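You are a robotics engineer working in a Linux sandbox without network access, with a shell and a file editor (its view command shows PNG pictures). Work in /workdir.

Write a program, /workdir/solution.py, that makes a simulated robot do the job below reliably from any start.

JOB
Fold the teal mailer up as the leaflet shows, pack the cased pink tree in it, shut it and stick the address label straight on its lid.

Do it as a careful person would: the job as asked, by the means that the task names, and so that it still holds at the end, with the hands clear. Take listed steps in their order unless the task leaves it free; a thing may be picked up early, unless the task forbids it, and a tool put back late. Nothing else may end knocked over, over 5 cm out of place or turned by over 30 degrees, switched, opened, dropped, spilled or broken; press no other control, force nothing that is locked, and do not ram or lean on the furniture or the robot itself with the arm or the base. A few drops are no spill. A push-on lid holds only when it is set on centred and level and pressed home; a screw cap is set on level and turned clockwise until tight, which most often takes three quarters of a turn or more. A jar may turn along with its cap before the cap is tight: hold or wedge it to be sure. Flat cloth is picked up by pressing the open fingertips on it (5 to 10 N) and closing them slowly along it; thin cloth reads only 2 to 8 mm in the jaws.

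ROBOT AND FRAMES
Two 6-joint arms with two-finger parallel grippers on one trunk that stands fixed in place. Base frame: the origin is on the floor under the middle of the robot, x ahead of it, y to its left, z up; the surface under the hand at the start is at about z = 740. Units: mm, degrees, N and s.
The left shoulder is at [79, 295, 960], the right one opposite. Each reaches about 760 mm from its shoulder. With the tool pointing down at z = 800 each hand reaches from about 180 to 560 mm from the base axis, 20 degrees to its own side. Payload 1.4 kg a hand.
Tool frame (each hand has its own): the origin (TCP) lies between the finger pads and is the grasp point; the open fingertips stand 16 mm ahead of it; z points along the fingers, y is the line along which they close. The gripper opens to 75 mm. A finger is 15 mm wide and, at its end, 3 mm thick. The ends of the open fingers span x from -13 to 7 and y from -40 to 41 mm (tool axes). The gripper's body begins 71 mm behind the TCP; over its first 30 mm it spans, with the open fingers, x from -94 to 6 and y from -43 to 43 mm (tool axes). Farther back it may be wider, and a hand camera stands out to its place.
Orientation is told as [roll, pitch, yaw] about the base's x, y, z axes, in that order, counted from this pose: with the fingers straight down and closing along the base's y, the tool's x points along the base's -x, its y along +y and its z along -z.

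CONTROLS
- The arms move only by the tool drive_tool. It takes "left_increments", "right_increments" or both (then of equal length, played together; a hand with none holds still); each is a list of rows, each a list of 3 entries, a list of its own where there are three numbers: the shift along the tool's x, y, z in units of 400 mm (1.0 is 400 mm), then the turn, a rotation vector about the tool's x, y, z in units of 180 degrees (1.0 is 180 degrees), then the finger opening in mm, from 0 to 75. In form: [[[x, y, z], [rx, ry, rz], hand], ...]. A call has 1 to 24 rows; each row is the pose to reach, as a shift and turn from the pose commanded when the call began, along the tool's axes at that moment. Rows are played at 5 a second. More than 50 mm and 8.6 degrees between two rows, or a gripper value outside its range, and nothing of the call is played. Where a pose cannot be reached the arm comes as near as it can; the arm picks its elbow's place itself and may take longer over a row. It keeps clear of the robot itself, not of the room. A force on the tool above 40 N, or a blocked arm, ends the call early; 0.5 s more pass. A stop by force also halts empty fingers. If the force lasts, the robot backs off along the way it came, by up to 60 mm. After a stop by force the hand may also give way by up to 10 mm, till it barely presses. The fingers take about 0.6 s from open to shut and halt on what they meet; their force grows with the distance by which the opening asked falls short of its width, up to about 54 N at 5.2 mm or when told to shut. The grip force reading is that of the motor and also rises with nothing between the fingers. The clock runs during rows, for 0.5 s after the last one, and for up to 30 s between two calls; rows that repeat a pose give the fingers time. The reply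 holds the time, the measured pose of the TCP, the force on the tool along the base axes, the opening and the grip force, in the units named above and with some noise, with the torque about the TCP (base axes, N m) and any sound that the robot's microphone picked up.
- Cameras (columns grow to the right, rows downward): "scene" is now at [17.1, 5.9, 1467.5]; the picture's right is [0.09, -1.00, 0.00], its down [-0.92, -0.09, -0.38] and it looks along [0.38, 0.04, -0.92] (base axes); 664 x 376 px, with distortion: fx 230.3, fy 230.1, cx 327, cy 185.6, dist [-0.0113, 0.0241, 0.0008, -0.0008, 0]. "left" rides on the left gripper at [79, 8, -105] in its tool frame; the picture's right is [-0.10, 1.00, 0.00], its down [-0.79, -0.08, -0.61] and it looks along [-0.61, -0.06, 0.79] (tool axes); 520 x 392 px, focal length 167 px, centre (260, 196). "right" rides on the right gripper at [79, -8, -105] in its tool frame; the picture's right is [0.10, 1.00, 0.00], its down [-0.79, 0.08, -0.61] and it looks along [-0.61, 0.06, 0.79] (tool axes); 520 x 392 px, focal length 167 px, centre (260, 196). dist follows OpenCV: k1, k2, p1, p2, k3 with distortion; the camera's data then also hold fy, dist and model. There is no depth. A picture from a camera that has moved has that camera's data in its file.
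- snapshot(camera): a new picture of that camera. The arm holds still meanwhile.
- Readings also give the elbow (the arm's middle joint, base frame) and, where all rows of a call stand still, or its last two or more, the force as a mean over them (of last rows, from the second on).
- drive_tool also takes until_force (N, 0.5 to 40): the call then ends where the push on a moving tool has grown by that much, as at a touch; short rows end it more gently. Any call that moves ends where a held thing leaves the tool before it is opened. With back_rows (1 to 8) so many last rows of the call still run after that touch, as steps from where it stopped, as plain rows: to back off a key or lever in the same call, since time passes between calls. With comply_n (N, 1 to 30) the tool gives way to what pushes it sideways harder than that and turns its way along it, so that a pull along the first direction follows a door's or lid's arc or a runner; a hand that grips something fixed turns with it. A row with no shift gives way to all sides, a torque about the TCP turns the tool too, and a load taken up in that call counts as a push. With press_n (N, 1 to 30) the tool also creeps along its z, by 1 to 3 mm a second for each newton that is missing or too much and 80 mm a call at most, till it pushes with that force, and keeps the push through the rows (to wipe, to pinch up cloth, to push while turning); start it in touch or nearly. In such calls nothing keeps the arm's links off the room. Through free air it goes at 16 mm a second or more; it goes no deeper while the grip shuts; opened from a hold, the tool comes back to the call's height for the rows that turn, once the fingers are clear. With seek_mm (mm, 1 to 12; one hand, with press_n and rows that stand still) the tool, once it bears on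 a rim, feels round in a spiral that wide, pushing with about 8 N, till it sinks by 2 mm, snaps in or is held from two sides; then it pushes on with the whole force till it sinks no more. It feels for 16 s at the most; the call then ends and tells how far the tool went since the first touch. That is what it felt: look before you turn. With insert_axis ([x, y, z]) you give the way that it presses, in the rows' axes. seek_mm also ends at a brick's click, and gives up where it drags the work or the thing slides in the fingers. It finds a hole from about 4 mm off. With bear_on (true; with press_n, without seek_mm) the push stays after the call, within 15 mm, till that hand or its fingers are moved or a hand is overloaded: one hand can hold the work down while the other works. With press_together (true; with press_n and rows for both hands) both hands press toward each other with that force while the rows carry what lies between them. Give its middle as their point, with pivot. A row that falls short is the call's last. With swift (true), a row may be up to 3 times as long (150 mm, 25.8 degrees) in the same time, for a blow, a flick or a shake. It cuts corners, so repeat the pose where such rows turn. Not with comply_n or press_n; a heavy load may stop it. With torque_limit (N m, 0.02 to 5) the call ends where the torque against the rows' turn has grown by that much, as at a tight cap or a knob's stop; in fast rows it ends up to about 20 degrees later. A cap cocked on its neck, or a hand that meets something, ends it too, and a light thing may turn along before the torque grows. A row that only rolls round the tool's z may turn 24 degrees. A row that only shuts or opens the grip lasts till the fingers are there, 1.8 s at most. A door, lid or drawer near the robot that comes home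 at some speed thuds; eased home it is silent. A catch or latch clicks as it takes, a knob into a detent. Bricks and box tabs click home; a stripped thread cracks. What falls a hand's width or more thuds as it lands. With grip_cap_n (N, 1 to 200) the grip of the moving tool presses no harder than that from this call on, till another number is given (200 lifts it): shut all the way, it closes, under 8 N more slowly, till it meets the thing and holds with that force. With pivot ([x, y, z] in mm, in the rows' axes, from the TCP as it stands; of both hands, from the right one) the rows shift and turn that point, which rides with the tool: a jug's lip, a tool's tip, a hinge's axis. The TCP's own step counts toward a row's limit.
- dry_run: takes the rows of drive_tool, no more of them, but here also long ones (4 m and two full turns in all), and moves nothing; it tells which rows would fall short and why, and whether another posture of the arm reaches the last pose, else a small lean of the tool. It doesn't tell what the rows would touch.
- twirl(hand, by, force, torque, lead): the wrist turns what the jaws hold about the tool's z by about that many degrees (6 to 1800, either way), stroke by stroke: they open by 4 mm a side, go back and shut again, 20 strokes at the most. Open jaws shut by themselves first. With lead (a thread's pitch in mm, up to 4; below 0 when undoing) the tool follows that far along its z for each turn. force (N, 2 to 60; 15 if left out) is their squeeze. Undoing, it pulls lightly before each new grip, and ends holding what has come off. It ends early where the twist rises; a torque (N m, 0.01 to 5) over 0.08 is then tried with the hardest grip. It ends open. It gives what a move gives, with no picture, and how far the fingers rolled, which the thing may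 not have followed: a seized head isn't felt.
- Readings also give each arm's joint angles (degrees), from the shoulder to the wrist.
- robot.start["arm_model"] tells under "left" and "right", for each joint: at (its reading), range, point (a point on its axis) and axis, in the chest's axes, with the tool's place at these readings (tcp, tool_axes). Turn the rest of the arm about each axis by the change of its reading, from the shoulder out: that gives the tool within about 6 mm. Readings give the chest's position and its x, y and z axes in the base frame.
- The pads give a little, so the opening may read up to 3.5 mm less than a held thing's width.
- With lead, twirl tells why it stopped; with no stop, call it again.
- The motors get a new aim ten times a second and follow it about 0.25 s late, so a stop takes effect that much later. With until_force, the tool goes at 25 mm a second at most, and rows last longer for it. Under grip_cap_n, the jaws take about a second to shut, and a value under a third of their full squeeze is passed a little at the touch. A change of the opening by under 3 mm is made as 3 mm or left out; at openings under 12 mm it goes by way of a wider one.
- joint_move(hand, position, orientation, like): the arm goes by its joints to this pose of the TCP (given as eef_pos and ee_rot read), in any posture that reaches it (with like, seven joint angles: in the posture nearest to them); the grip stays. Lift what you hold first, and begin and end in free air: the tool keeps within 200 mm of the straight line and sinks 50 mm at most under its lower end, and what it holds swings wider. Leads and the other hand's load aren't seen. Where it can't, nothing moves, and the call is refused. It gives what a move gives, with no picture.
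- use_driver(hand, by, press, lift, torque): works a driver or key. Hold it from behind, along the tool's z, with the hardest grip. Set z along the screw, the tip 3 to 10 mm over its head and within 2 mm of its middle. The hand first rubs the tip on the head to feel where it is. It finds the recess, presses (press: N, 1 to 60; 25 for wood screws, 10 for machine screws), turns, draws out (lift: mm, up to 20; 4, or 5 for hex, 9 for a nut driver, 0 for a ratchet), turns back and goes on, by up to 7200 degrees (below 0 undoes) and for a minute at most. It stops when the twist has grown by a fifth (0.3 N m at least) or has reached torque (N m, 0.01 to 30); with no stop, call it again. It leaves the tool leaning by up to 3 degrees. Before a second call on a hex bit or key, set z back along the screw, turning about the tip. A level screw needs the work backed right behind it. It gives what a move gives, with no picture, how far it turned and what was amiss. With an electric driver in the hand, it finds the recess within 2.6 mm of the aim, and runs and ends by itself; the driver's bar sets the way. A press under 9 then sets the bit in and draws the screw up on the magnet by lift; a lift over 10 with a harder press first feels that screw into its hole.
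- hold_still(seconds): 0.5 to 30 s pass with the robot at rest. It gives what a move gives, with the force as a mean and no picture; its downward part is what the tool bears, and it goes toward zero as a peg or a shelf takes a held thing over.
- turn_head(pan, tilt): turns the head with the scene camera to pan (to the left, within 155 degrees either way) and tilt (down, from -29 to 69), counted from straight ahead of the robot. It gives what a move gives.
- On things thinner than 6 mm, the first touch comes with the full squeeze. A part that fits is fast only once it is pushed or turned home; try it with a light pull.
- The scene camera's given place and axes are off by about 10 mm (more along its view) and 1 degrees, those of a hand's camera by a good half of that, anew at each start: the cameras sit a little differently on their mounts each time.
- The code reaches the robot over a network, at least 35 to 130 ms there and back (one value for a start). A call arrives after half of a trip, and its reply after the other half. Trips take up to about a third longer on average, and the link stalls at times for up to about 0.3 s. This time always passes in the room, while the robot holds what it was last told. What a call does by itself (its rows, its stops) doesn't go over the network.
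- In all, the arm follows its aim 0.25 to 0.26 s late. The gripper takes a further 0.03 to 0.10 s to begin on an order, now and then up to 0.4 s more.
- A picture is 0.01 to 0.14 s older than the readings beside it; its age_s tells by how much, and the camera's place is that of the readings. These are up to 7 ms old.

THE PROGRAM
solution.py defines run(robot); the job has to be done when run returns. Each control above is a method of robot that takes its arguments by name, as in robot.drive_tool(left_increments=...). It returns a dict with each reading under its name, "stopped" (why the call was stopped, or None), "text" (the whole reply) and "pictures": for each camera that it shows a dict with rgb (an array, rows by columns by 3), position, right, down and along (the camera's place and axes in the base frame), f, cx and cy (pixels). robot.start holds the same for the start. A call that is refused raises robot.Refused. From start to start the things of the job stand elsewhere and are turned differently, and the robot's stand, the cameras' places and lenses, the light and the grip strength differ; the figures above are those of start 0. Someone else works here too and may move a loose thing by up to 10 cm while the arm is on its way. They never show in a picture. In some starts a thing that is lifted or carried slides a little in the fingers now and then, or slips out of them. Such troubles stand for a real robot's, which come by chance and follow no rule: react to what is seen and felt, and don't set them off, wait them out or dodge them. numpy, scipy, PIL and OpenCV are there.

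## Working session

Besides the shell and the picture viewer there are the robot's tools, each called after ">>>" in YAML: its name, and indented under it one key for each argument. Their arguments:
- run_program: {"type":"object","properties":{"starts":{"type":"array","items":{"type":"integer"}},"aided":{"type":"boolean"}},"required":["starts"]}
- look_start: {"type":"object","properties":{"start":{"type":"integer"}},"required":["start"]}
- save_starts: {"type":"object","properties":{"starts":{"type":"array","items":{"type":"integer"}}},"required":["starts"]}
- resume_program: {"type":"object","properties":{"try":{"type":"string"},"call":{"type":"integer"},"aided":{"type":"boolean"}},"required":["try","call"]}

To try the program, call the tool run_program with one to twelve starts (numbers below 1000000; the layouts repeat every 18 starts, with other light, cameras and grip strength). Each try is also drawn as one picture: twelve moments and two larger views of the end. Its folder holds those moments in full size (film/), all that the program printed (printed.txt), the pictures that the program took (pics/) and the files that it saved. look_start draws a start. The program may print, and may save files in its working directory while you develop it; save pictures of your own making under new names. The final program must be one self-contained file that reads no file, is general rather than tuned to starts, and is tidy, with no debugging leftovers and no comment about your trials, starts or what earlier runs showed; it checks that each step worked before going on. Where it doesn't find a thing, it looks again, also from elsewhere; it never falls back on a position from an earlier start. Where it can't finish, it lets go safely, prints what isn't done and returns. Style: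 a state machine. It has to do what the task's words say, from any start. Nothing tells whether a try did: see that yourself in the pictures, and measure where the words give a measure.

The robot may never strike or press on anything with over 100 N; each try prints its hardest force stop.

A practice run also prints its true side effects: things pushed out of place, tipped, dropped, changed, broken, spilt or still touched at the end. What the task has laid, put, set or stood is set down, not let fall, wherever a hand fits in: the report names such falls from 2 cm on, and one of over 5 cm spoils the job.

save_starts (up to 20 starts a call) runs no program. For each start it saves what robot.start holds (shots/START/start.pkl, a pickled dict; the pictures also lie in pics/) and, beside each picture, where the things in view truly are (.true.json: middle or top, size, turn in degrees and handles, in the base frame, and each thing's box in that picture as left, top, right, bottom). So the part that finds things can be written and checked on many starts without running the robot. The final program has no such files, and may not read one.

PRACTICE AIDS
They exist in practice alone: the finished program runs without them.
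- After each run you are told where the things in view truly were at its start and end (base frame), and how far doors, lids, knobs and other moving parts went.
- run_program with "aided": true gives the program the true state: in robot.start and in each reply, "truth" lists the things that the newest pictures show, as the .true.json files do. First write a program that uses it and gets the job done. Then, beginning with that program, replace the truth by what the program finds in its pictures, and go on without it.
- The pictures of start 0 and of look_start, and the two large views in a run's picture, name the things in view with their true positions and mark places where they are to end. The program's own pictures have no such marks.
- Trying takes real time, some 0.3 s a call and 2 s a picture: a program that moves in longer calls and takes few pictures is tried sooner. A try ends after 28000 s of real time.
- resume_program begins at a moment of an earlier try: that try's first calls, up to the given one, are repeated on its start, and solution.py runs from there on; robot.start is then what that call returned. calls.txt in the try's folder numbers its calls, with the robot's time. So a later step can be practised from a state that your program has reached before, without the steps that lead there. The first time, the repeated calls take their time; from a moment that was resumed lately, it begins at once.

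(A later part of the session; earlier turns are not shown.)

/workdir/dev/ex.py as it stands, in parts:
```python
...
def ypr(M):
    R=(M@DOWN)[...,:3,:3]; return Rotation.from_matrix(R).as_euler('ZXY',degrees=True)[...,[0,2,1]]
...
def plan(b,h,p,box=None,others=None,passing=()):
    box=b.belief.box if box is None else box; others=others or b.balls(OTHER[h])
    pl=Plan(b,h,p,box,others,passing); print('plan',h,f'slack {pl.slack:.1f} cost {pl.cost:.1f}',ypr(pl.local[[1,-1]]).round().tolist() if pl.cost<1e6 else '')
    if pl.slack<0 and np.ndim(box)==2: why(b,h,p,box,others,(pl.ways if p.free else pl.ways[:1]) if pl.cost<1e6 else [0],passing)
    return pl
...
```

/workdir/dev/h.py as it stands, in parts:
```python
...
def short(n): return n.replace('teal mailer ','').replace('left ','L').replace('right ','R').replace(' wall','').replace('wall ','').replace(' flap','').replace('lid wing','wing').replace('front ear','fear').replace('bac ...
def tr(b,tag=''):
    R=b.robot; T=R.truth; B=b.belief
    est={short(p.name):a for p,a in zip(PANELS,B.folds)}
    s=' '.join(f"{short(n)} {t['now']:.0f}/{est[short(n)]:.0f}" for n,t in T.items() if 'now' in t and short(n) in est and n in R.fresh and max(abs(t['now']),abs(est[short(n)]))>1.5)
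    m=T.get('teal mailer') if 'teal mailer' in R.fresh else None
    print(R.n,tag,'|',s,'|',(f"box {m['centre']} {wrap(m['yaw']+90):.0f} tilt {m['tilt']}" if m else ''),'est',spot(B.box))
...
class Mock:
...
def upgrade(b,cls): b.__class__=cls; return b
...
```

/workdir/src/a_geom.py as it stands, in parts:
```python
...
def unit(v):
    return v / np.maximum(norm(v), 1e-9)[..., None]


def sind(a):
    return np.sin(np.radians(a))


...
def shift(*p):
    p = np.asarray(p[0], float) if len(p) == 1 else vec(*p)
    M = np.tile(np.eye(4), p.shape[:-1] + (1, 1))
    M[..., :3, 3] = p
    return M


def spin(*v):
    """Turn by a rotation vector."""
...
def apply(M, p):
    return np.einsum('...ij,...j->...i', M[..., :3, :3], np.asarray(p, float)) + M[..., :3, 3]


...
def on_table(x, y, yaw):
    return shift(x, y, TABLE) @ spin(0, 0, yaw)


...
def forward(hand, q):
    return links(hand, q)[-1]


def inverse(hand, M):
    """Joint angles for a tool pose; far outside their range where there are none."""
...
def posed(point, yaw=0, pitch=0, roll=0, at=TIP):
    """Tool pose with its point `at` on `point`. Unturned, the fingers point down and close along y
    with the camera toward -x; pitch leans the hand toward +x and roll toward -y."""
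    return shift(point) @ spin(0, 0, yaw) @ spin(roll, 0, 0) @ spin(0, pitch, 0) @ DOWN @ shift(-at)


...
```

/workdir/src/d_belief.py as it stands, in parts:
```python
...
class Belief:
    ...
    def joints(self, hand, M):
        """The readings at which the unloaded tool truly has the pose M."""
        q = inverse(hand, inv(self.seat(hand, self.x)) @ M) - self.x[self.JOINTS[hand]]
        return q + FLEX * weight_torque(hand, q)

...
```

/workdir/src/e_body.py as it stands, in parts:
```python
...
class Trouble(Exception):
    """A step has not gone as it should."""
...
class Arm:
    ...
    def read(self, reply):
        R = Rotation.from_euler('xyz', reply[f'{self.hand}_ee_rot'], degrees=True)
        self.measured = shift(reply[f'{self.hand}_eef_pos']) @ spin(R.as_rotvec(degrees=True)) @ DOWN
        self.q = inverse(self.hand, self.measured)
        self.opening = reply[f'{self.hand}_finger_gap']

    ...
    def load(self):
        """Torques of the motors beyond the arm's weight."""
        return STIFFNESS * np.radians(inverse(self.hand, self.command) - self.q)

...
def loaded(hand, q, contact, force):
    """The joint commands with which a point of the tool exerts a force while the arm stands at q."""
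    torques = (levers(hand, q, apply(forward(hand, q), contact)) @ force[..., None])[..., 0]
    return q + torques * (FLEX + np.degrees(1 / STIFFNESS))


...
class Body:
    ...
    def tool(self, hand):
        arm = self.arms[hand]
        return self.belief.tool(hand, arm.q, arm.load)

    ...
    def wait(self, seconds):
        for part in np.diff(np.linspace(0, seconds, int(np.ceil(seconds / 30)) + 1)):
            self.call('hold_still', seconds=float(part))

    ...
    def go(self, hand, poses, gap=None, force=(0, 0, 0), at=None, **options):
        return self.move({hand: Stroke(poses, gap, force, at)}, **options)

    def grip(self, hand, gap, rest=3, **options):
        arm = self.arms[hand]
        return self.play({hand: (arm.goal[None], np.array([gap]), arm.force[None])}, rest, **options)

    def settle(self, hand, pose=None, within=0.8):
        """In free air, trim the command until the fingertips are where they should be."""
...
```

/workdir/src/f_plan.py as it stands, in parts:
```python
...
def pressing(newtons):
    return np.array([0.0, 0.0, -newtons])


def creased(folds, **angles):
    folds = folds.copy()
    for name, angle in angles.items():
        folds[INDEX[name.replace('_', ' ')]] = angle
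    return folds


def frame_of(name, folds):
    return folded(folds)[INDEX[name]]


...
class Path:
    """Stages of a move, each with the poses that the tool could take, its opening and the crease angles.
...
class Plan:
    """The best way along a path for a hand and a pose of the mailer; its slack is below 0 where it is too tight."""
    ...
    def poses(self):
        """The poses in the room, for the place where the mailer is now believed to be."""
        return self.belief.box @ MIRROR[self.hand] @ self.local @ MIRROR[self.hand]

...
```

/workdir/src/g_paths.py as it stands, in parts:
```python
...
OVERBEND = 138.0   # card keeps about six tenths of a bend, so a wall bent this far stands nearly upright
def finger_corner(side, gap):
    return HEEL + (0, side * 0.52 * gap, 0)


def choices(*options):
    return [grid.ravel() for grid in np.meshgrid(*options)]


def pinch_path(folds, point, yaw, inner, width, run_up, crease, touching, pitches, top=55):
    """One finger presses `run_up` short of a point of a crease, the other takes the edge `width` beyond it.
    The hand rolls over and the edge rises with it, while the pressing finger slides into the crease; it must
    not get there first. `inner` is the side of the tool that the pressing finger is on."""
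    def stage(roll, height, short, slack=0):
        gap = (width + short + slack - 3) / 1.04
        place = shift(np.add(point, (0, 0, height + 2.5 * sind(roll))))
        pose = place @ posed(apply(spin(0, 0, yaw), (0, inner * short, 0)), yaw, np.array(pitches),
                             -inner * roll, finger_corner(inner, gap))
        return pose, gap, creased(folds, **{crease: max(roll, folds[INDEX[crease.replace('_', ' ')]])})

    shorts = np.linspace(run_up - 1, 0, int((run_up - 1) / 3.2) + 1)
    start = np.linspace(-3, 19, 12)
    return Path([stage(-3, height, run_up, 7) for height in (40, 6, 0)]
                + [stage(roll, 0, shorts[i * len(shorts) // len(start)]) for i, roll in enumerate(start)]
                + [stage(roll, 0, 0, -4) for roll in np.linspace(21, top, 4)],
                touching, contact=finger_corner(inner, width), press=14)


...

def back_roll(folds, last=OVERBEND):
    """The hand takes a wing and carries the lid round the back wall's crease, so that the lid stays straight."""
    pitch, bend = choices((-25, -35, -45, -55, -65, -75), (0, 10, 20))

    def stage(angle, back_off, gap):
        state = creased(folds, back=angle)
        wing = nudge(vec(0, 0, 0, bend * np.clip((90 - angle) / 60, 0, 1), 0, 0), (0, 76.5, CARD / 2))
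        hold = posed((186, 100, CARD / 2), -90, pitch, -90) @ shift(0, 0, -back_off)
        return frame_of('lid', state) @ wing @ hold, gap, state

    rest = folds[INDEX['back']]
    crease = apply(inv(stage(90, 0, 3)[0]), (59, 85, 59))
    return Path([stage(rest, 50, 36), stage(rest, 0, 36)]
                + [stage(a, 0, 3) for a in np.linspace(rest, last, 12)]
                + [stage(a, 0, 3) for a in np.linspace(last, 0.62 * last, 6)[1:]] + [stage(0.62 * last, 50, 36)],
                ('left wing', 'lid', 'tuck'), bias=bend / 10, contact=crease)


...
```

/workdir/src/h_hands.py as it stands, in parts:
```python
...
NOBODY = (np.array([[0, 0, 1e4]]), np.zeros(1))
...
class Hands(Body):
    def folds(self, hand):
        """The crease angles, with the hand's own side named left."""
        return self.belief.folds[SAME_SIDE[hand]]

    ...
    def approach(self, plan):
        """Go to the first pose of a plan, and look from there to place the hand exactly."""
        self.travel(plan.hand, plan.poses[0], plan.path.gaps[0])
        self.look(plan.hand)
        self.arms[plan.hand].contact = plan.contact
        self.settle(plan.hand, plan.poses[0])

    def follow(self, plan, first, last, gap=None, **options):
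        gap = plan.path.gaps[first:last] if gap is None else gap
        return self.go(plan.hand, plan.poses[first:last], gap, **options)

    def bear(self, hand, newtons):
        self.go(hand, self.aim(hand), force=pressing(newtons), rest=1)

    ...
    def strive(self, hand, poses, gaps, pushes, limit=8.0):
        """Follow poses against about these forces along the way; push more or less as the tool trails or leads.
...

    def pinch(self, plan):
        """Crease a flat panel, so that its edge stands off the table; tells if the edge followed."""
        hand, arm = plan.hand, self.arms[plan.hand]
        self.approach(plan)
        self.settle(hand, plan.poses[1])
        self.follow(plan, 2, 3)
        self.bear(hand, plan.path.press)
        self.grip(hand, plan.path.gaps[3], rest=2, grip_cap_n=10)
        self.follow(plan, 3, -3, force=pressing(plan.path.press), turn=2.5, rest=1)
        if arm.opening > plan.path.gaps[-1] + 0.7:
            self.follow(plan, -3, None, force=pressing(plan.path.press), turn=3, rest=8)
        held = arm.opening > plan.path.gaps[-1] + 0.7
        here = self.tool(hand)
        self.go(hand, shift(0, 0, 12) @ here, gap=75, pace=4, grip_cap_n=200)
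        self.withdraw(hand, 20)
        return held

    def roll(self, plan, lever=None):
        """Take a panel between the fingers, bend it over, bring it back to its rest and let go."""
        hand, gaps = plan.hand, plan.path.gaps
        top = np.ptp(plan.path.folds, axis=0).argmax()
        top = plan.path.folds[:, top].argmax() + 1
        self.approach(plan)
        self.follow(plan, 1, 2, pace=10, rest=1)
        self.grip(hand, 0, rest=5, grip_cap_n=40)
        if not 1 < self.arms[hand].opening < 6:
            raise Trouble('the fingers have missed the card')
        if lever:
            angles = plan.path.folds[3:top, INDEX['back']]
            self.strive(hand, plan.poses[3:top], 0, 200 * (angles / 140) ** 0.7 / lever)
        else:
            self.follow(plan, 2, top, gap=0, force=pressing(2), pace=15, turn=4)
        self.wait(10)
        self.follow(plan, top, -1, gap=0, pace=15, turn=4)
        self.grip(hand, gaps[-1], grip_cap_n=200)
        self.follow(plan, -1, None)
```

>>> resume_program:
  try: "035_start8"
  call: 133
  aided: true

```text
start 8: the program crashed; ended at 230 s after 14 calls; force stops 0; side effects: none; picture: runs/044_start8/film.png
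truly, at the start (base frame, mm): teal mailer middle [401.0, 14.0, 741.0], turned -96.0 degrees; cased pink tree middle [578.0, 191.0, 760.0], turned 142.0 degrees; teal mailer inside top [405.0, 14.0, 743.0], turned -96.0 degrees; address label middle [566.0, -280.0, 815.0], turned -73.0 degrees; orange carnelian tree middle [371.0, 485.0, 772.0], turned -90.0 degrees; yellow citrine tree middle [406.0, 425.0, 772.0], turned -90.0 degrees; purple amethyst tree middle [451.0, 485.0, 772.0], turned -90.0 degrees; blue sodalite tree middle [486.0, 425.0, 772.0], turned -90.0 degrees; stepped side middle [483.0, 551.0, 850.0], turned -90.0 degrees; stepped side middle [483.0, 599.0, 850.0], turned -90.0 degrees; slotted block middle [484.0, 575.0, 750.0], turned -90.0 degrees; green aventurine tree middle [536.0, 485.0, 772.0], turned -90.0 degrees; new roller middle [531.0, -750.0, 766.0], turned -90.0 degrees; roller cradle middle [531.0, -745.0, 752.0], turned -90.0 degrees; red garnet tree middle [571.0, 425.0, 772.0], turned -90.0 degrees; teal mailer left inner wall middle [421.0, 195.0, 741.0], turned to 0.0 degrees (shut 90.0, open 0.0)
truly, at the end (base frame, mm): teal mailer middle [409.0, -65.0, 742.0], turned -66.0 degrees; cased pink tree middle [578.0, 191.0, 760.0], turned 142.0 degrees; teal mailer inside top [412.0, -63.0, 743.0], turned -66.0 degrees; address label middle [566.0, -280.0, 815.0], turned -73.0 degrees; teal mailer front wall middle [329.0, -100.0, 746.0], turned to 9.1 degrees (shut 90.0, open 0.0); teal mailer left front ear middle [285.0, 3.0, 746.0], turned to 0.0 degrees (shut 90.0, open 0.0); teal mailer left outer wall middle [362.0, 43.0, 742.0], turned to 0.0 degrees (shut 90.0, open 0.0); teal mailer left wall top middle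 [349.0, 73.0, 742.0], turned to 0.1 degrees (shut 90.0, open 0.0); teal mailer right front ear middle [374.0, -201.0, 746.0], turned to 0.0 degrees (shut 90.0, open 0.0); teal mailer left inner wall middle [337.0, 100.0, 752.0], turned to 21.6 degrees (shut 90.0, open 0.0); teal mailer back wall middle [489.0, -29.0, 742.0], turned to 0.0 degrees (shut 90.0, open 0.0); teal mailer left back ear middle [444.0, 72.0, 742.0], turned to 0.1 degrees (shut 90.0, open 0.0); teal mailer right outer wall middle [456.0, -172.0, 742.0], turned to 0.0 degrees (shut 90.0, open 0.0); teal mailer right wall top middle [469.0, -202.0, 742.0], turned to 0.0 degrees (shut 90.0, open 0.0); teal mailer right back ear middle [533.0, -132.0, 742.0], turned to 0.0 degrees (shut 90.0, open 0.0); teal mailer right inner wall middle [481.0, -230.0, 750.0], turned to 16.9 degrees (shut 90.0, open 0.0)
truly, parts that move: teal mailer left inner wall turns from 90 (shut) to 0 (open) degrees: 0 at the start, 0 to 21.6 on the way, 21.6 at the end; teal mailer right front ear turns from 90 (shut) to 0 (open) degrees: 0 at the start, 0 to 0 on the way, 0 at the end; teal mailer right inner wall turns from 90 (shut) to 0 (open) degrees: 16.9 at the start, 16.9 to 16.9 on the way, 16.9 at the end; teal mailer right wall top turns from 90 (shut) to 0 (open) degrees: 0 at the start, 0 to 0 on the way, 0 at the end; teal mailer front wall turns from 90 (shut) to 0 (open) degrees: 0 at the start, 0 to 9.1 on the way, 9.1 at the end; teal mailer left front ear turns from 90 (shut) to 0 (open) degrees: 0 at the start, 0 to 0 on the way, 0 at the end; teal mailer left outer wall turns from 90 (shut) to 0 (open) degrees: -0 at the start, -0 to -0 on the way, 0 at the end; teal mailer left wall top turns from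 90 (shut) to 0 (open) degrees: 0.1 at the start, 0.1 to 0.1 on the way, 0.1 at the end
144  l [-39.   46.8  -0.3] err [ 8.5  1.8 -1.3] [-0.  -0.8 -0.1] F [ -4.6  11.6 -15.6] M [-296. -168.   89.] gap 50.4 0.0
15 12 -2.5 -1 69.6 8.1 | 9.1 50.4 0.0 -29.2 rest 9.1
Traceback (most recent call last):
  File "/workdir/dev/x4.py", line 17, in run
    if r and r>5: b.withdraw(h,20); after(b,h,4,front=(14,10)); mark(b); break
                  ~~~~~~~~~~^^^^^^
  File "/workdir/src/h_hands.py", line 39, in withdraw
    self.go(hand, self.aim(hand) @ shift(0, 0, -distance))
    ~~~~~~~^^^^^^^^^^^^^^^^^^^^^^^^^^^^^^^^^^^^^^^^^^^^^^^
  File "/workdir/src/e_body.py", line 158, in go
    return self.move({hand: Stroke(poses, gap, force, at)}, **options)
           ~~~~~~~~~^^^^^^^^^^^^^^^^^^^^^^^^^^^^^^^^^^^^^^^^^^^^^^^^^^
  File "/workdir/src/e_body.py", line 152, in move
    raise Trouble(f'the {hand} hand cannot follow its path')
e_body.Trouble: the left hand cannot follow its path
```

```bash
cd /workdir; cat > /tmp/t.py <<'E'
import sys; sys.path.insert(0,'/workdir/dev')
from ex import *
b=upgrade(load(Mock(),'035',133),Hands); B=b.belief; h='left'
for pitch in (-1,-8):
  for r in (-2.5,15,30,45):
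    M=B.box@shift(-52,45,CARD)@posed((0,0,0),-90,pitch,-r,finger_corner(1,56)); q=B.joints(h,M)
    c=loaded(h,q,finger_corner(1,56),pressing(15)+3*B.box[:3,0]); print(pitch,r,q,c,inverse(h,forward(h,c))-c)
E
python3 /tmp/t.py; tail -12 runs/044_start8/calls.txt | tr '\n' ';'
```

```text
-1 -2.5 [ 57.1  59.4  65.6  53.4  93.2 -12.2] [ 56.1  64.5  67.9  49.8  92.1 -12.7] [ 0. -0.  0.  0.  0.  0.]
-1 15 [ 50.7  64.4  55.1  63.7  76.2 -18.9] [ 49.7  69.5  57.2  58.2  79.3 -20.6] [ 0.  0. -0.  0.  0.  0.]
-1 30 [ 45.6  75.5  35.8  79.5  62.7 -26.2] [ 44.6  80.6  37.6  71.4  68.9 -28.8] [ 0. -0.  0. -0.  0.  0.]
-1 45 [ 41.3  89.4  -5.6  99.2  50.7 -36. ] [ 40.2  95.   -3.4  94.5  59.6 -38. ] [ -0.  -16.7  34.3 -17.5   0.    0. ]
-8 -2.5 [ 56.6  51.9  79.5  40.1  92.  -12.7] [ 55.6  57.   82.   39.1  91.2 -12.9] [ 0.  0.  0. -0.  0.  0.]
-8 15 [ 49.8  56.   70.9  49.5  74.3 -17.8] [ 48.8  61.   73.2  46.5  78.  -19.2] [-0. -0.  0. -0.  0.  0.]
-8 30 [ 44.4  63.9  58.1  62.   60.2 -23.8] [ 43.4  68.9  60.1  56.1  67.2 -26.1] [ 0.  0. -0.  0.  0. -0.]
-8 45 [ 39.9  79.9  32.   83.7  47.4 -32.3] [ 38.9  84.8  33.6  74.4  56.8 -35.5] [ 0.  0. -0.  0.  0. -0.]
136 217.4 s snapshot;137 218.7 s drive_tool;138 219.7 s drive_tool;139 220.5 s drive_tool;140 221.9 s drive_tool;141 223.3 s drive_tool;142 224.0 s drive_tool;143 227.6 s drive_tool;144 227.7 s snapshot;145 229.0 s drive_tool;146 230.4 s drive_tool;147 230.4 s snapshot;
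```

```bash
cd /workdir; python3 - <<'E'
s=open('src/g_paths.py').read()
a=s.index('def pinch_path'); b=s.index('def back_roll')
s=s[:a]+'''def pinch_path(folds, point, yaw, inner, width, run_up, crease, touching, pitch, stiff):
    """One finger presses `run_up` short of a point of a crease, the other takes the edge `width` beyond it.
    The hand rolls over and the edge rises with it, while the pressing finger slides into the crease; it must
    not get there first. `inner` is the side of the tool that the pressing finger is on. A stiff crease that
    is still flat wants the whole fingertip against the edge, so a small pitch."""
    def stage(roll, height, short, slack=0):
        gap = (width + short + slack - 3) / 1.04
        place = shift(np.add(point, (0, 0, height + 2.5 * sind(roll))))
        pose = place @ posed(apply(spin(0, 0, yaw), (0, inner * short, 0)), yaw, pitch,
                             -inner * roll, finger_corner(inner, gap))
        return pose, gap, creased(folds, **{crease: max(roll, 0) + rest})

    rest = folds[INDEX[crease]]
    shorts = np.linspace(run_up - 1, 0, int((run_up - 1) / 3.2) + 1)
    start = np.linspace(-2.5, 19.5, 12)
    return Path([stage(-2.5, height, run_up, 7) for height in (40, 6, 0)]
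                + [stage(roll, 0, shorts[i * len(shorts) // len(start)]) for i, roll in enumerate(start)]
                + [stage(roll, 0, 0, -4) for roll in np.linspace(21.5, 47, 4)],
                touching, bias=-pitch * (0.15 if stiff and rest < 4 else 0.01),
                contact=finger_corner(inner, width), press=16)


PITCHES = (-1, -5, -10, -17, -25, -35)


def front_pinch(folds):
    along, pitch = choices((-40, 30, 70), PITCHES)
    return pinch_path(folds, vec(-59, along, CARD), -90, 1, 57.6, 16, 'front',
                      ('bottom', 'front', 'left front ear', 'right front ear'), pitch, True)


def back_pinch(folds):
    """The outer finger stands in the notch between an ear and a wing."""
    return pinch_path(folds, (61.9, 105, CARD), -86, -1, 50.8, 14, 'back',
                      ('left outer', 'bottom', 'back', 'left back ear', 'left wing'), np.array(PITCHES), True)


def side_pinch(folds):
    return pinch_path(folds, (-10, 153, CARD), 0, -1, 55.5, 8, 'left inner', ('left outer', 'left top', 'left inner'),
                      np.array(PITCHES), False)


def front_roll(folds):
    """The hand takes the raised front wall and turns with it."""
    def stage(wall, depth, gap, lead=0, back_off=0):
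        state = creased(folds, front=wall)
        hold = posed(vec(-59 - depth, along, CARD / 2), -90, pitch, 90 - lead) @ shift(0, 0, -back_off)
        return frame_of('front', state) @ hold, gap, state

    along, pitch = choices((-50, -25, 25, 50), (-5, -15, -25, -35, -45))
    rest = folds[INDEX['front']]
    lead = np.clip(75 - rest, 0, 36)
    return Path([stage(rest, 44, 30, lead, 40), stage(rest, 44, 30, lead)]
                + [stage(a, 38, 3) for a in np.linspace(rest + lead, OVERBEND, 8)]
                + [stage(a, 38, 3) for a in np.linspace(OVERBEND, 86, 5)[1:]] + [stage(86, 38, 30, 0, 45)],
                ('front', 'left front ear', 'right front ear'))


'''+s[b:]
open('src/g_paths.py','w').write(s)
s=open('src/h_hands.py').read()
a=s.index("    def pinch(")
s=s[:a]+'''    def pinch(self, plan):
        """Crease a flat panel, so that its edge stands off the table; tells if the edge followed."""
        hand, arm, gaps = plan.hand, self.arms[plan.hand], plan.path.gaps
        self.approach(plan)
        self.settle(hand, plan.poses[1])
        self.follow(plan, 2, 3)
        self.bear(hand, plan.path.press)
        self.grip(hand, gaps[3], rest=1, grip_cap_n=14)
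        inward = unit(apply(plan.poses[2], arm.contact) - apply(plan.poses[2], arm.contact * (1, -1, 1)))
        force = plan.path.press * (0.15 * inward - (0, 0, 1))
        self.follow(plan, 3, -3, force=force, turn=2.5)
        if arm.opening > gaps[-1] + 0.7:
            self.follow(plan, -3, None, force=force, turn=3, rest=10)
        held = arm.opening > gaps[-1] + 0.7
        here = self.tool(hand)
        self.go(hand, [here, shift(0, 0, 12) @ here, shift(0, 0, 30) @ here], gap=[arm.gap, 75, 75], pace=6,
                grip_cap_n=200)
        return held

    def roll(self, plan, lever=None):
        """Take a panel between the fingers, bend it over, bring it back to its rest and let go."""
        hand, gaps = plan.hand, plan.path.gaps
        top = np.ptp(plan.path.folds, axis=0).argmax()
        top = plan.path.folds[:, top].argmax() + 1
        self.approach(plan)
        self.follow(plan, 1, 2, pace=10, rest=1)
        self.grip(hand, 12, rest=0, grip_cap_n=40)
        self.follow(plan, 2, 3, gap=0, rest=4)
        if not 1 < self.arms[hand].opening < 9:
            raise Trouble('the fingers have missed the card')
        if lever:
            angles = plan.path.folds[3:top, INDEX['back']]
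            self.strive(hand, plan.poses[3:top], 0, 200 * (angles / 140) ** 0.7 / lever)
        else:
            self.follow(plan, 3, top, gap=0, force=pressing(2), pace=15, turn=4)
        self.wait(10)
        self.follow(plan, top, -1, gap=0, pace=15, turn=4)
        self.grip(hand, gaps[-1], grip_cap_n=200)
        self.follow(plan, -1, None)
'''
open('src/h_hands.py','w').write(s)
s=open('dev/h.py').read()
a=s.index("    s=' '.join(f\"{short(n)}"); b=s.index("    m=T.get('teal mailer')")
s=s[:a]+'''    tru={short(n):(t['now'],n in R.fresh) for n,t in T.items() if 'now' in t}
    s=' '.join(f"{n} {tru[n][0]:.0f}/{a:.0f}" if tru.get(n,(0,0))[1] else f"{n} ?/{a:.0f}" for n,a in est.items() if max(abs(tru[n][0]) if tru.get(n,(0,0))[1] else 0,abs(a))>2.5)
'''+s[b:]
open('dev/h.py','w').write(s)
E
cat > dev/t15.py <<'E'
from ex import *
import sys
b=upgrade(load(Mock(),'035',133),Hands); h='left'
def fmap(name,p,f=lambda pl:'',yaws=(-45,-30,-15,0,15,30,45,60)):
    print(name,yaws)
    for x in (300,340,380,420,460):
        row=[]
        for y in (-70,0,70):
            for yaw in yaws:
                pl=Plan(b,h,p,on_table(x,y,yaw),NOBODY); row.append(f'{f(pl) or "+":>2}' if pl.slack>=0 else ' .')
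            row.append(' |')
        print(x,*row)
if __name__=='__main__':
    F=b.folds(h); pit=lambda pl:f'{-ypr(pl.local[2])[1]:.0f}'
    fmap('front pinch',front_pinch(F),pit); fmap('back pinch',back_pinch(creased(F,front=80)),pit); fmap('front roll',front_roll(creased(F,front=20)))
E
python3 dev/t15.py
```

```text
front pinch (-45, -30, -15, 0, 15, 30, 45, 60)
300  .  .  .  .  .  .  .  .  |  .  .  .  .  .  1  1  1  |  .  .  .  .  .  1  1  1  |
340  .  . 35 17  1  1  .  .  |  .  .  .  .  1  1  .  5  |  .  .  .  1  1  1  1  1  |
380  .  .  . 25 10  1  1  1  |  .  .  .  .  .  1  1  1  |  .  .  .  .  1  1  1  1  |
420  .  .  . 35 17  5  1  5  |  .  .  . 35  .  1  1  1  |  .  .  . 35 10  1  1  1  |
460  .  .  .  . 25 17  5 10  |  .  .  .  . 25 10  1  1  |  .  .  .  . 25  .  1  1  |
back pinch (-45, -30, -15, 0, 15, 30, 45, 60)
300  .  1  1  1  1  .  .  .  |  1  1  1  1  1  .  .  .  |  1  1  1  1  1  .  .  .  |
340  . 17  1  1  1  1  .  .  |  1  1  1  1  1  1  .  .  |  1  1  1  1  1  1  .  .  |
380  .  . 17  1  1  1  1  1  |  .  .  1  1  1  1  1  1  |  1  1  1  1  1  1  1  1  |
420  .  .  . 17  1  1  1  .  |  .  . 17  1  1  1  1  1  |  .  .  1  1  1  1  1  1  |
460  .  .  . 35  .  5  1  5  |  .  .  . 17  1  1  1  1  |  .  .  .  .  1  1  1  1  |
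front roll (-45, -30, -15, 0, 15, 30, 45, 60)
300  .  .  .  .  .  .  .  .  |  .  .  .  .  .  .  .  .  |  .  .  .  .  .  .  .  .  |
340  .  .  .  .  .  .  .  .  |  .  .  .  .  .  .  .  .  |  .  .  .  .  .  .  .  .  |
380  .  .  .  .  .  .  .  .  |  .  .  .  .  .  .  +  +  |  .  .  .  .  .  .  +  +  |
420  .  .  .  .  +  +  +  .  |  .  .  .  .  +  +  +  +  |  .  .  .  .  +  +  +  +  |
460  .  .  .  .  +  +  +  +  |  .  .  .  .  +  +  +  +  |  .  .  .  .  +  +  +  +  |
```

```bash
cd /workdir; ls; ls src dev; wc -l src/*.py dev/*.py; cat src/a_geom.py src/b_mailer.py
```

```text
dev
pics
runs
shots
solution.py
src
start0
w
dev:
__pycache__
crop.py
ex.py
exp_calib.py
h.py
kin.py
lib0.py
m.sh
model.py
mont.py
see.py
show.sh
t1.py
t10.py
t11.py
t12.py
t13.py
t14.py
t15.py
t16.py
t17.py
t18.py
t2.py
t3.py
t4.py
t5.py
t6.py
t7.py
t8.py
t9.py
top.py
vis0.py
x1.py
x2.py
x3.py
x4.py
x5.py

src:
__pycache__
a_geom.py
b_mailer.py
c_sight.py
d_belief.py
e_body.py
f_plan.py
g_paths.py
h_hands.py
   198 src/a_geom.py
   100 src/b_mailer.py
   254 src/c_sight.py
    96 src/d_belief.py
   277 src/e_body.py
   115 src/f_plan.py
   127 src/g_paths.py
   135 src/h_hands.py
     7 dev/crop.py
    64 dev/ex.py
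    36 dev/exp_calib.py
   100 dev/h.py
    59 dev/kin.py
    88 dev/lib0.py
   109 dev/model.py
    15 dev/mont.py
   118 dev/see.py
    21 dev/t1.py
    18 dev/t10.py
    17 dev/t11.py
    14 dev/t12.py
    17 dev/t13.py
    15 dev/t14.py
    15 dev/t15.py
     6 dev/t16.py
    28 dev/t17.py
    12 dev/t18.py
    20 dev/t2.py
     9 dev/t3.py
    30 dev/t4.py
    11 dev/t5.py
    22 dev/t6.py
    42 dev/t7.py
    20 dev/t8.py
    34 dev/t9.py
    16 dev/top.py
    34 dev/vis0.py
    22 dev/x1.py
    26 dev/x2.py
    17 dev/x3.py
    17 dev/x4.py
    12 dev/x5.py
  2393 total
import numpy as np
from scipy.spatial.transform import Rotation

# ---------------------------------------------------------------------------
# Poses: 4 x 4 matrices in mm and degrees; every function takes stacks of them
# ---------------------------------------------------------------------------

TABLE = 740.0
DOWN = np.diag([-1.0, 1.0, -1.0, 1.0])


def vec(*parts):
    return np.stack(np.broadcast_arrays(*parts), -1).astype(float)


def norm(v):
    return np.linalg.norm(v, axis=-1)


def unit(v):
    return v / np.maximum(norm(v), 1e-9)[..., None]


def sind(a):
    return np.sin(np.radians(a))


def cosd(a):
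    return np.cos(np.radians(a))


def atand(y, x):
    return np.degrees(np.arctan2(y, x))


def wrap(a, period=360):
    return (a + period / 2) % period - period / 2


def shift(*p):
    p = np.asarray(p[0], float) if len(p) == 1 else vec(*p)
    M = np.tile(np.eye(4), p.shape[:-1] + (1, 1))
    M[..., :3, 3] = p
    return M


def spin(*v):
    """Turn by a rotation vector."""
    v = np.asarray(v[0], float) if len(v) == 1 else vec(*v)
    M = shift(0 * v)
    R = Rotation.from_rotvec(np.radians(v).reshape(-1, 3)).as_matrix()
    M[..., :3, :3] = R.reshape(v.shape + (3,))
    return M


def rotvec(M):
    v = Rotation.from_matrix(M[..., :3, :3].reshape(-1, 3, 3)).as_rotvec(degrees=True)
    return v.reshape(M.shape[:-2] + (3,))


def nudge(d, about=(0, 0, 0)):
    """Shift by d[:3] and turn by d[3:6] about a point."""
    return shift(d[..., :3] + about) @ spin(d[..., 3:6]) @ shift(-np.asarray(about, float))


def inv(M):
    return np.linalg.inv(M)


def apply(M, p):
    return np.einsum('...ij,...j->...i', M[..., :3, :3], np.asarray(p, float)) + M[..., :3, 3]


def carry(M, points):
    """Every point by every pose."""
    return points @ np.swapaxes(M[..., :3, :3], -1, -2) + M[..., None, :3, 3]


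def blend(A, B, t):
    t = np.asarray(t, float)[..., None]
    return shift(t * (B[:3, 3] - A[:3, 3])) @ A @ spin(t * rotvec(inv(A) @ B))


def on_table(x, y, yaw):
    return shift(x, y, TABLE) @ spin(0, 0, yaw)


def spot(M):
    """x, y and yaw of a pose."""
    return vec(M[..., 0, 3], M[..., 1, 3], atand(M[..., 1, 0], M[..., 0, 0]))


# ---------------------------------------------------------------------------
# The arms
# ---------------------------------------------------------------------------

SIDE = {'left': 1, 'right': -1}
HAND = {1: 'left', -1: 'right'}
OTHER = {'left': 'right', 'right': 'left'}
Q_MIN = np.array([-148, -88, 2, -88, 2, -118.0])
Q_MAX = np.array([173, 118, 175, 88, 178, 118.0])
STIFFNESS = np.array([75, 75, 77, 10.5, 10.8, 10.5])     # N m / rad of the motors
FLEX = np.array([0, 0.05, 0.06, 0.15, 0.3, 0.1])        # degrees / N m behind the encoders
FRICTION = np.array([0.08, 0.25, 0.18, 0.1, 0.12, 0.1])  # degrees that a joint trails
MASSES = [(1.2, (0, 0, 140)), (1.0, (130, 0, 50)), (0.45, (20, 0, -50)), (0.4, (0, 0, -30)),
          (0.55, (-35, 0, -75))]
UPPER_ARM, FOREARM, FOREARM_RISE = 264.0, np.hypot(245, 60), atand(60, 245)
WRIST_CENTRE = np.array([-44, 0, -166.3])


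def shoulder(hand):
    return np.array([60, 300 * SIDE[hand], 960.0])


def links(hand, q):
    """Frames of the upper arm, the forearm, the two wrist links and the tool."""
    s, q = SIDE[hand], np.moveaxis(q, -1, 0)
    upper = shift(shoulder(hand)) @ spin(0, 0, -s * q[0]) @ shift(20, 0, 0) @ spin(0, q[1], 0)
    fore = upper @ shift(0, 0, UPPER_ARM) @ spin(0, q[2] - 90, 0)
    wrist = fore @ shift(245, 0, 60) @ spin(0, q[3] - 90, 0)
    yoke = wrist @ shift(0, 0, -74) @ spin(s * (q[4] - 90), 0, 0)
    return upper, fore, wrist, yoke, yoke @ spin(0, 0, s * q[5]) @ DOWN @ shift(-WRIST_CENTRE)


def forward(hand, q):
    return links(hand, q)[-1]


def inverse(hand, M):
    """Joint angles for a tool pose; far outside their range where there are none."""
    w = apply(M, WRIST_CENTRE) - shoulder(hand)
    heading = atand(w[..., 1], w[..., 0])
    R = spin(0, 0, -heading) @ M @ DOWN
    pitch, twist = atand(R[..., 0, 2], R[..., 2, 2]), atand(R[..., 1, 0], R[..., 1, 1])
    roll = -np.degrees(np.arcsin(np.clip(R[..., 1, 2], -1, 1)))
    out, up = norm(w[..., :2]) - 20 + 74 * sind(pitch), w[..., 2] + 74 * cosd(pitch)
    span = np.hypot(out, up)
    k = (UPPER_ARM ** 2 + span ** 2 - FOREARM ** 2) / (2 * UPPER_ARM * span)
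    lift = atand(out, up) - np.degrees(np.arccos(np.clip(k, -1, 1)))
    droop = FOREARM_RISE - atand(up - UPPER_ARM * cosd(lift), out - UPPER_ARM * sind(lift))
    elbow = droop - lift + 90 - 500 * np.maximum(k - 1, 0)
    s = SIDE[hand]
    return vec(-s * heading, lift, elbow, pitch - droop + 90, 90 + s * roll, s * twist)


def joint_margin(q):
    """Degrees to the nearest joint limit; a stretched elbow counts as one."""
    stretch = (q[..., 2] - FOREARM_RISE - 12) / 2
    return np.minimum(np.minimum(q - Q_MIN, Q_MAX - q).min(-1), stretch)


def levers(hand, q, point, count=6):
    """Metres that a point moves per radian of each joint."""
    s = SIDE[hand]
    F = links(hand, q)
    axes = [np.array([0, 0, -s]), F[0][..., :3, 1], F[1][..., :3, 1], F[2][..., :3, 1],
            s * F[3][..., :3, 0], s * F[3][..., :3, 2]]
    origins = [shoulder(hand)] + [F[i][..., :3, 3] for i in (0, 1, 2, 3, 3)]
    return np.stack([np.cross(a, point - o) * (i < count) / 1000
                     for i, (a, o) in enumerate(zip(axes, origins))], -2)


def weight_torque(hand, q):
    return sum(9.81 * mass * levers(hand, q, apply(F, centre), i + 2)[..., 2]
               for i, (F, (mass, centre)) in enumerate(zip(links(hand, q), MASSES)))


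# Points of the tool: the middle of the shut fingertips and their two corners.
TIP, HEEL, TOE = np.array([-1, 0, 16.0]), np.array([5, 0, 16.0]), np.array([-7, 0, 16.0])


def posed(point, yaw=0, pitch=0, roll=0, at=TIP):
    """Tool pose with its point `at` on `point`. Unturned, the fingers point down and close along y
    with the camera toward -x; pitch leans the hand toward +x and roll toward -y."""
    return shift(point) @ spin(0, 0, yaw) @ spin(roll, 0, 0) @ spin(0, pitch, 0) @ DOWN @ shift(-at)


FINGER_BALLS = np.array([(x, y, z, r) for z, y, r, xs in (
    (13, 0, 3.5, (3, -5)), (5, 0, 4.5, (2, -7, -14)), (-6, 1, 6, (1, -10, -21)),
    (-19, 3, 8, (0, -14, -27)), (-34, 6, 10, (-2, -20, -37)), (-52, 11, 13, (-4, -24, -44, -64)))
    for x in xs], float)
BODY_BALLS = np.array(
    [(x, y, -74, 15) for x in (-6, -31, -56, -81) for y in (-31, -10, 10, 31)]
    + [(-82, 0, -93, 17)] + [(-44, 0, z, 33) for z in (-105, -135, -165)]
    + [(x, 0, -113, 13) for x in (0, 20, 40, 60)] + [(86, 0, -114, 25)], float)
ARM_BALLS = [np.array([(0, 0, z, 48) for z in (50, 100, 155, 210, 264)], float),
             np.array([(x, 0, 57, 42) for x in (10, 60, 110, 160, 205)], float),
             np.array([(5, 0, -8, 48), (45, 0, -74, 35), (78, 0, -74, 35)], float)]
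FINGERS = 2 * len(FINGER_BALLS)


def arm_balls(hand, q, gap):
    """Centres and radii of balls that cover an arm, the fingers first."""
    F = links(hand, q)
    parts = [(F[-1] @ shift(0, s * np.asarray(gap) / 2, 0), FINGER_BALLS * (1, s, 1, 1)) for s in (1, -1)]
    parts += [(F[-1], BODY_BALLS), *zip(F, ARM_BALLS)]
    return (np.concatenate([carry(M, balls[:, :3]) for M, balls in parts], -2),
            np.concatenate([balls[:, 3] for _, balls in parts]))
import cv2
from a_geom import *

# ---------------------------------------------------------------------------
# The mailer. Its frame lies on the table under the middle of its bottom, x toward the lid.
# ---------------------------------------------------------------------------

CARD = 2.6


class Panel:
    """A flat piece of card that turns about a crease on its parent; angles count from flat."""

    def __init__(self, name, parent, pivot, axis, outline, holes=()):
        self.name, self.parent = name, parent
        self.pivot, self.axis = np.array([*pivot, CARD / 2]), np.array([*axis, 0.0])
        self.rings = [np.array(ring, float) for ring in (outline, *holes)]
        hull = cv2.convexHull(self.rings[0].astype(np.float32))[:, 0].astype(float)
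        step = unit(np.roll(hull, -1, 0) - hull)
        normal = np.c_[step[:, 1], -step[:, 0]]
        self.sides = np.c_[normal, 0 * hull[:, 0], -(normal * hull).sum(1)]
        self.planes = np.vstack([(0, 0, 1, -CARD), (0, 0, -1, 0), self.sides])
        self.corners = np.c_[hull, np.full(len(hull), CARD / 2)]


def cut_blank():
    def both(half):
        return half + [(x, -y) for x, y in half[::-1]]

    def arc(x, y, r, angles):
        return [(x + r * cosd(a), y + r * sind(a)) for a in angles]

    slots = [[(a * 18.6, b * 78.2), (a * 43.3, b * 78.2), (a * 43.3, b * 82.9), (a * 18.6, b * 82.9)]
             for a in (1, -1) for b in (1, -1)]
    notch, round_end = arc(-116.6, 0, 11, (15, 40, 65, 90)), arc(265.5, 54, 17, (90, 67, 45, 22, 0))
    panels = [
        Panel('bottom', None, (0, 0), (0, 0), both([(-59, 88), (59, 88)]), slots),
        Panel('front', 'bottom', (-59, 0), (0, 1), both(notch + [(-116.6, 84.7), (-59, 84.7)])),
        Panel('back', 'bottom', (59, 0), (0, -1), both([(59, 84.7), (117, 84.7)])),
        Panel('lid', 'back', (117, 0), (0, -1), both([(117, 76.5), (231.5, 76.5)])),
        Panel('tuck', 'lid', (231.5, 0), (0, -1), both([(231.5, 71)] + round_end))]
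    ear = [(61.9, 84.7), (61.9, 134), (65.5, 138.1), (98, 138.1), (107.8, 123), (111.8, 112), (114.5, 84.7)]
    wing = [(119, 76.5), (121.7, 87.5), (126.3, 95), (131.5, 100.8), (168, 124.9), (207.6, 124.7), (224.6, 76.5)]
    for side, s in SIDE.items():
        for name, parent, crease, outline in (
                ('front ear', 'front', 84.7, [(-x, y) for x, y in ear]),
                ('back ear', 'back', 84.7, ear),
                ('outer', 'bottom', 88.2, [(-59.2, 88), (-59.2, 145.5), (59.2, 145.5), (59.2, 88)]),
                ('top', f'{side} outer', 146.1, [(-55.3, 145.5), (-55.3, 152.5), (55.3, 152.5), (55.3, 145.5)]),
                ('inner', f'{side} top', 153, [(-55.3, 152.5), (-52.5, 208.5), (52.5, 208.5), (55.3, 152.5)]),
                ('wing', 'lid', 76.5, wing)):
            panels.append(Panel(f'{side} {name}', parent, (0, s * crease), (s, 0),
                                [(x, s * y) for x, y in outline]))
    return panels


PANELS = cut_blank()
INDEX = {panel.name: i for i, panel in enumerate(PANELS)}
RIDES_ON = np.eye(len(PANELS), dtype=bool)
for _i, _panel in enumerate(PANELS[1:], 1):
    RIDES_ON[_i] |= RIDES_ON[INDEX[_panel.parent]]


def folded(folds):
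    """Poses of all panels, each from its place in the flat blank, for these crease angles."""
    own = (shift([p.pivot for p in PANELS]) @ spin(np.array([p.axis for p in PANELS]) * folds[:, None])
           @ shift([-p.pivot for p in PANELS]))
    for i, panel in enumerate(PANELS[1:], 1):
        own[i] = own[INDEX[panel.parent]] @ own[i]
    return own


def card_distance(frames, points):
    """Distance from points to each panel, the panels first."""
    result = []
    for panel, M in zip(PANELS, inv(frames)):
        local = apply(M, points)
        beside = (local @ panel.sides[:, :3].T + panel.sides[:, 3]).max(-1)
        above = abs(local[..., 2] - CARD / 2) - CARD / 2
        result.append(np.hypot(np.maximum(beside, 0), np.maximum(above, 0)))
    return np.array(result)


def rim_samples(step=3.0):
    """Points along the rims of the panels, with their outward normals, panels and rings."""
    rows = []
    for i, panel in enumerate(PANELS):
        for r, ring in enumerate(panel.rings):
            ends = np.roll(ring, -1, 0)
            outward = np.sign((ring[:, 0] * ends[:, 1] - ring[:, 1] * ends[:, 0]).sum()) * (-1 if r else 1)
            for a, b in zip(ring, ends):
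                length, t = norm(b - a), unit(b - a)
                count = max(1, int((length - 2) / step))
                for d in (np.arange(count) + 0.5) / count * max(length - 2, 0) + min(1, length / 2):
                    rows.append((*(a + t * d), 0, outward * t[1], -outward * t[0], 0, i, r))
    rows = np.array(rows)
    return rows[:, :3], rows[:, 3:6], rows[:, 6].astype(int), rows[:, 7] > 0


RIM, RIM_NORMAL, RIM_PANEL, RIM_IN_SLOT = rim_samples()
```

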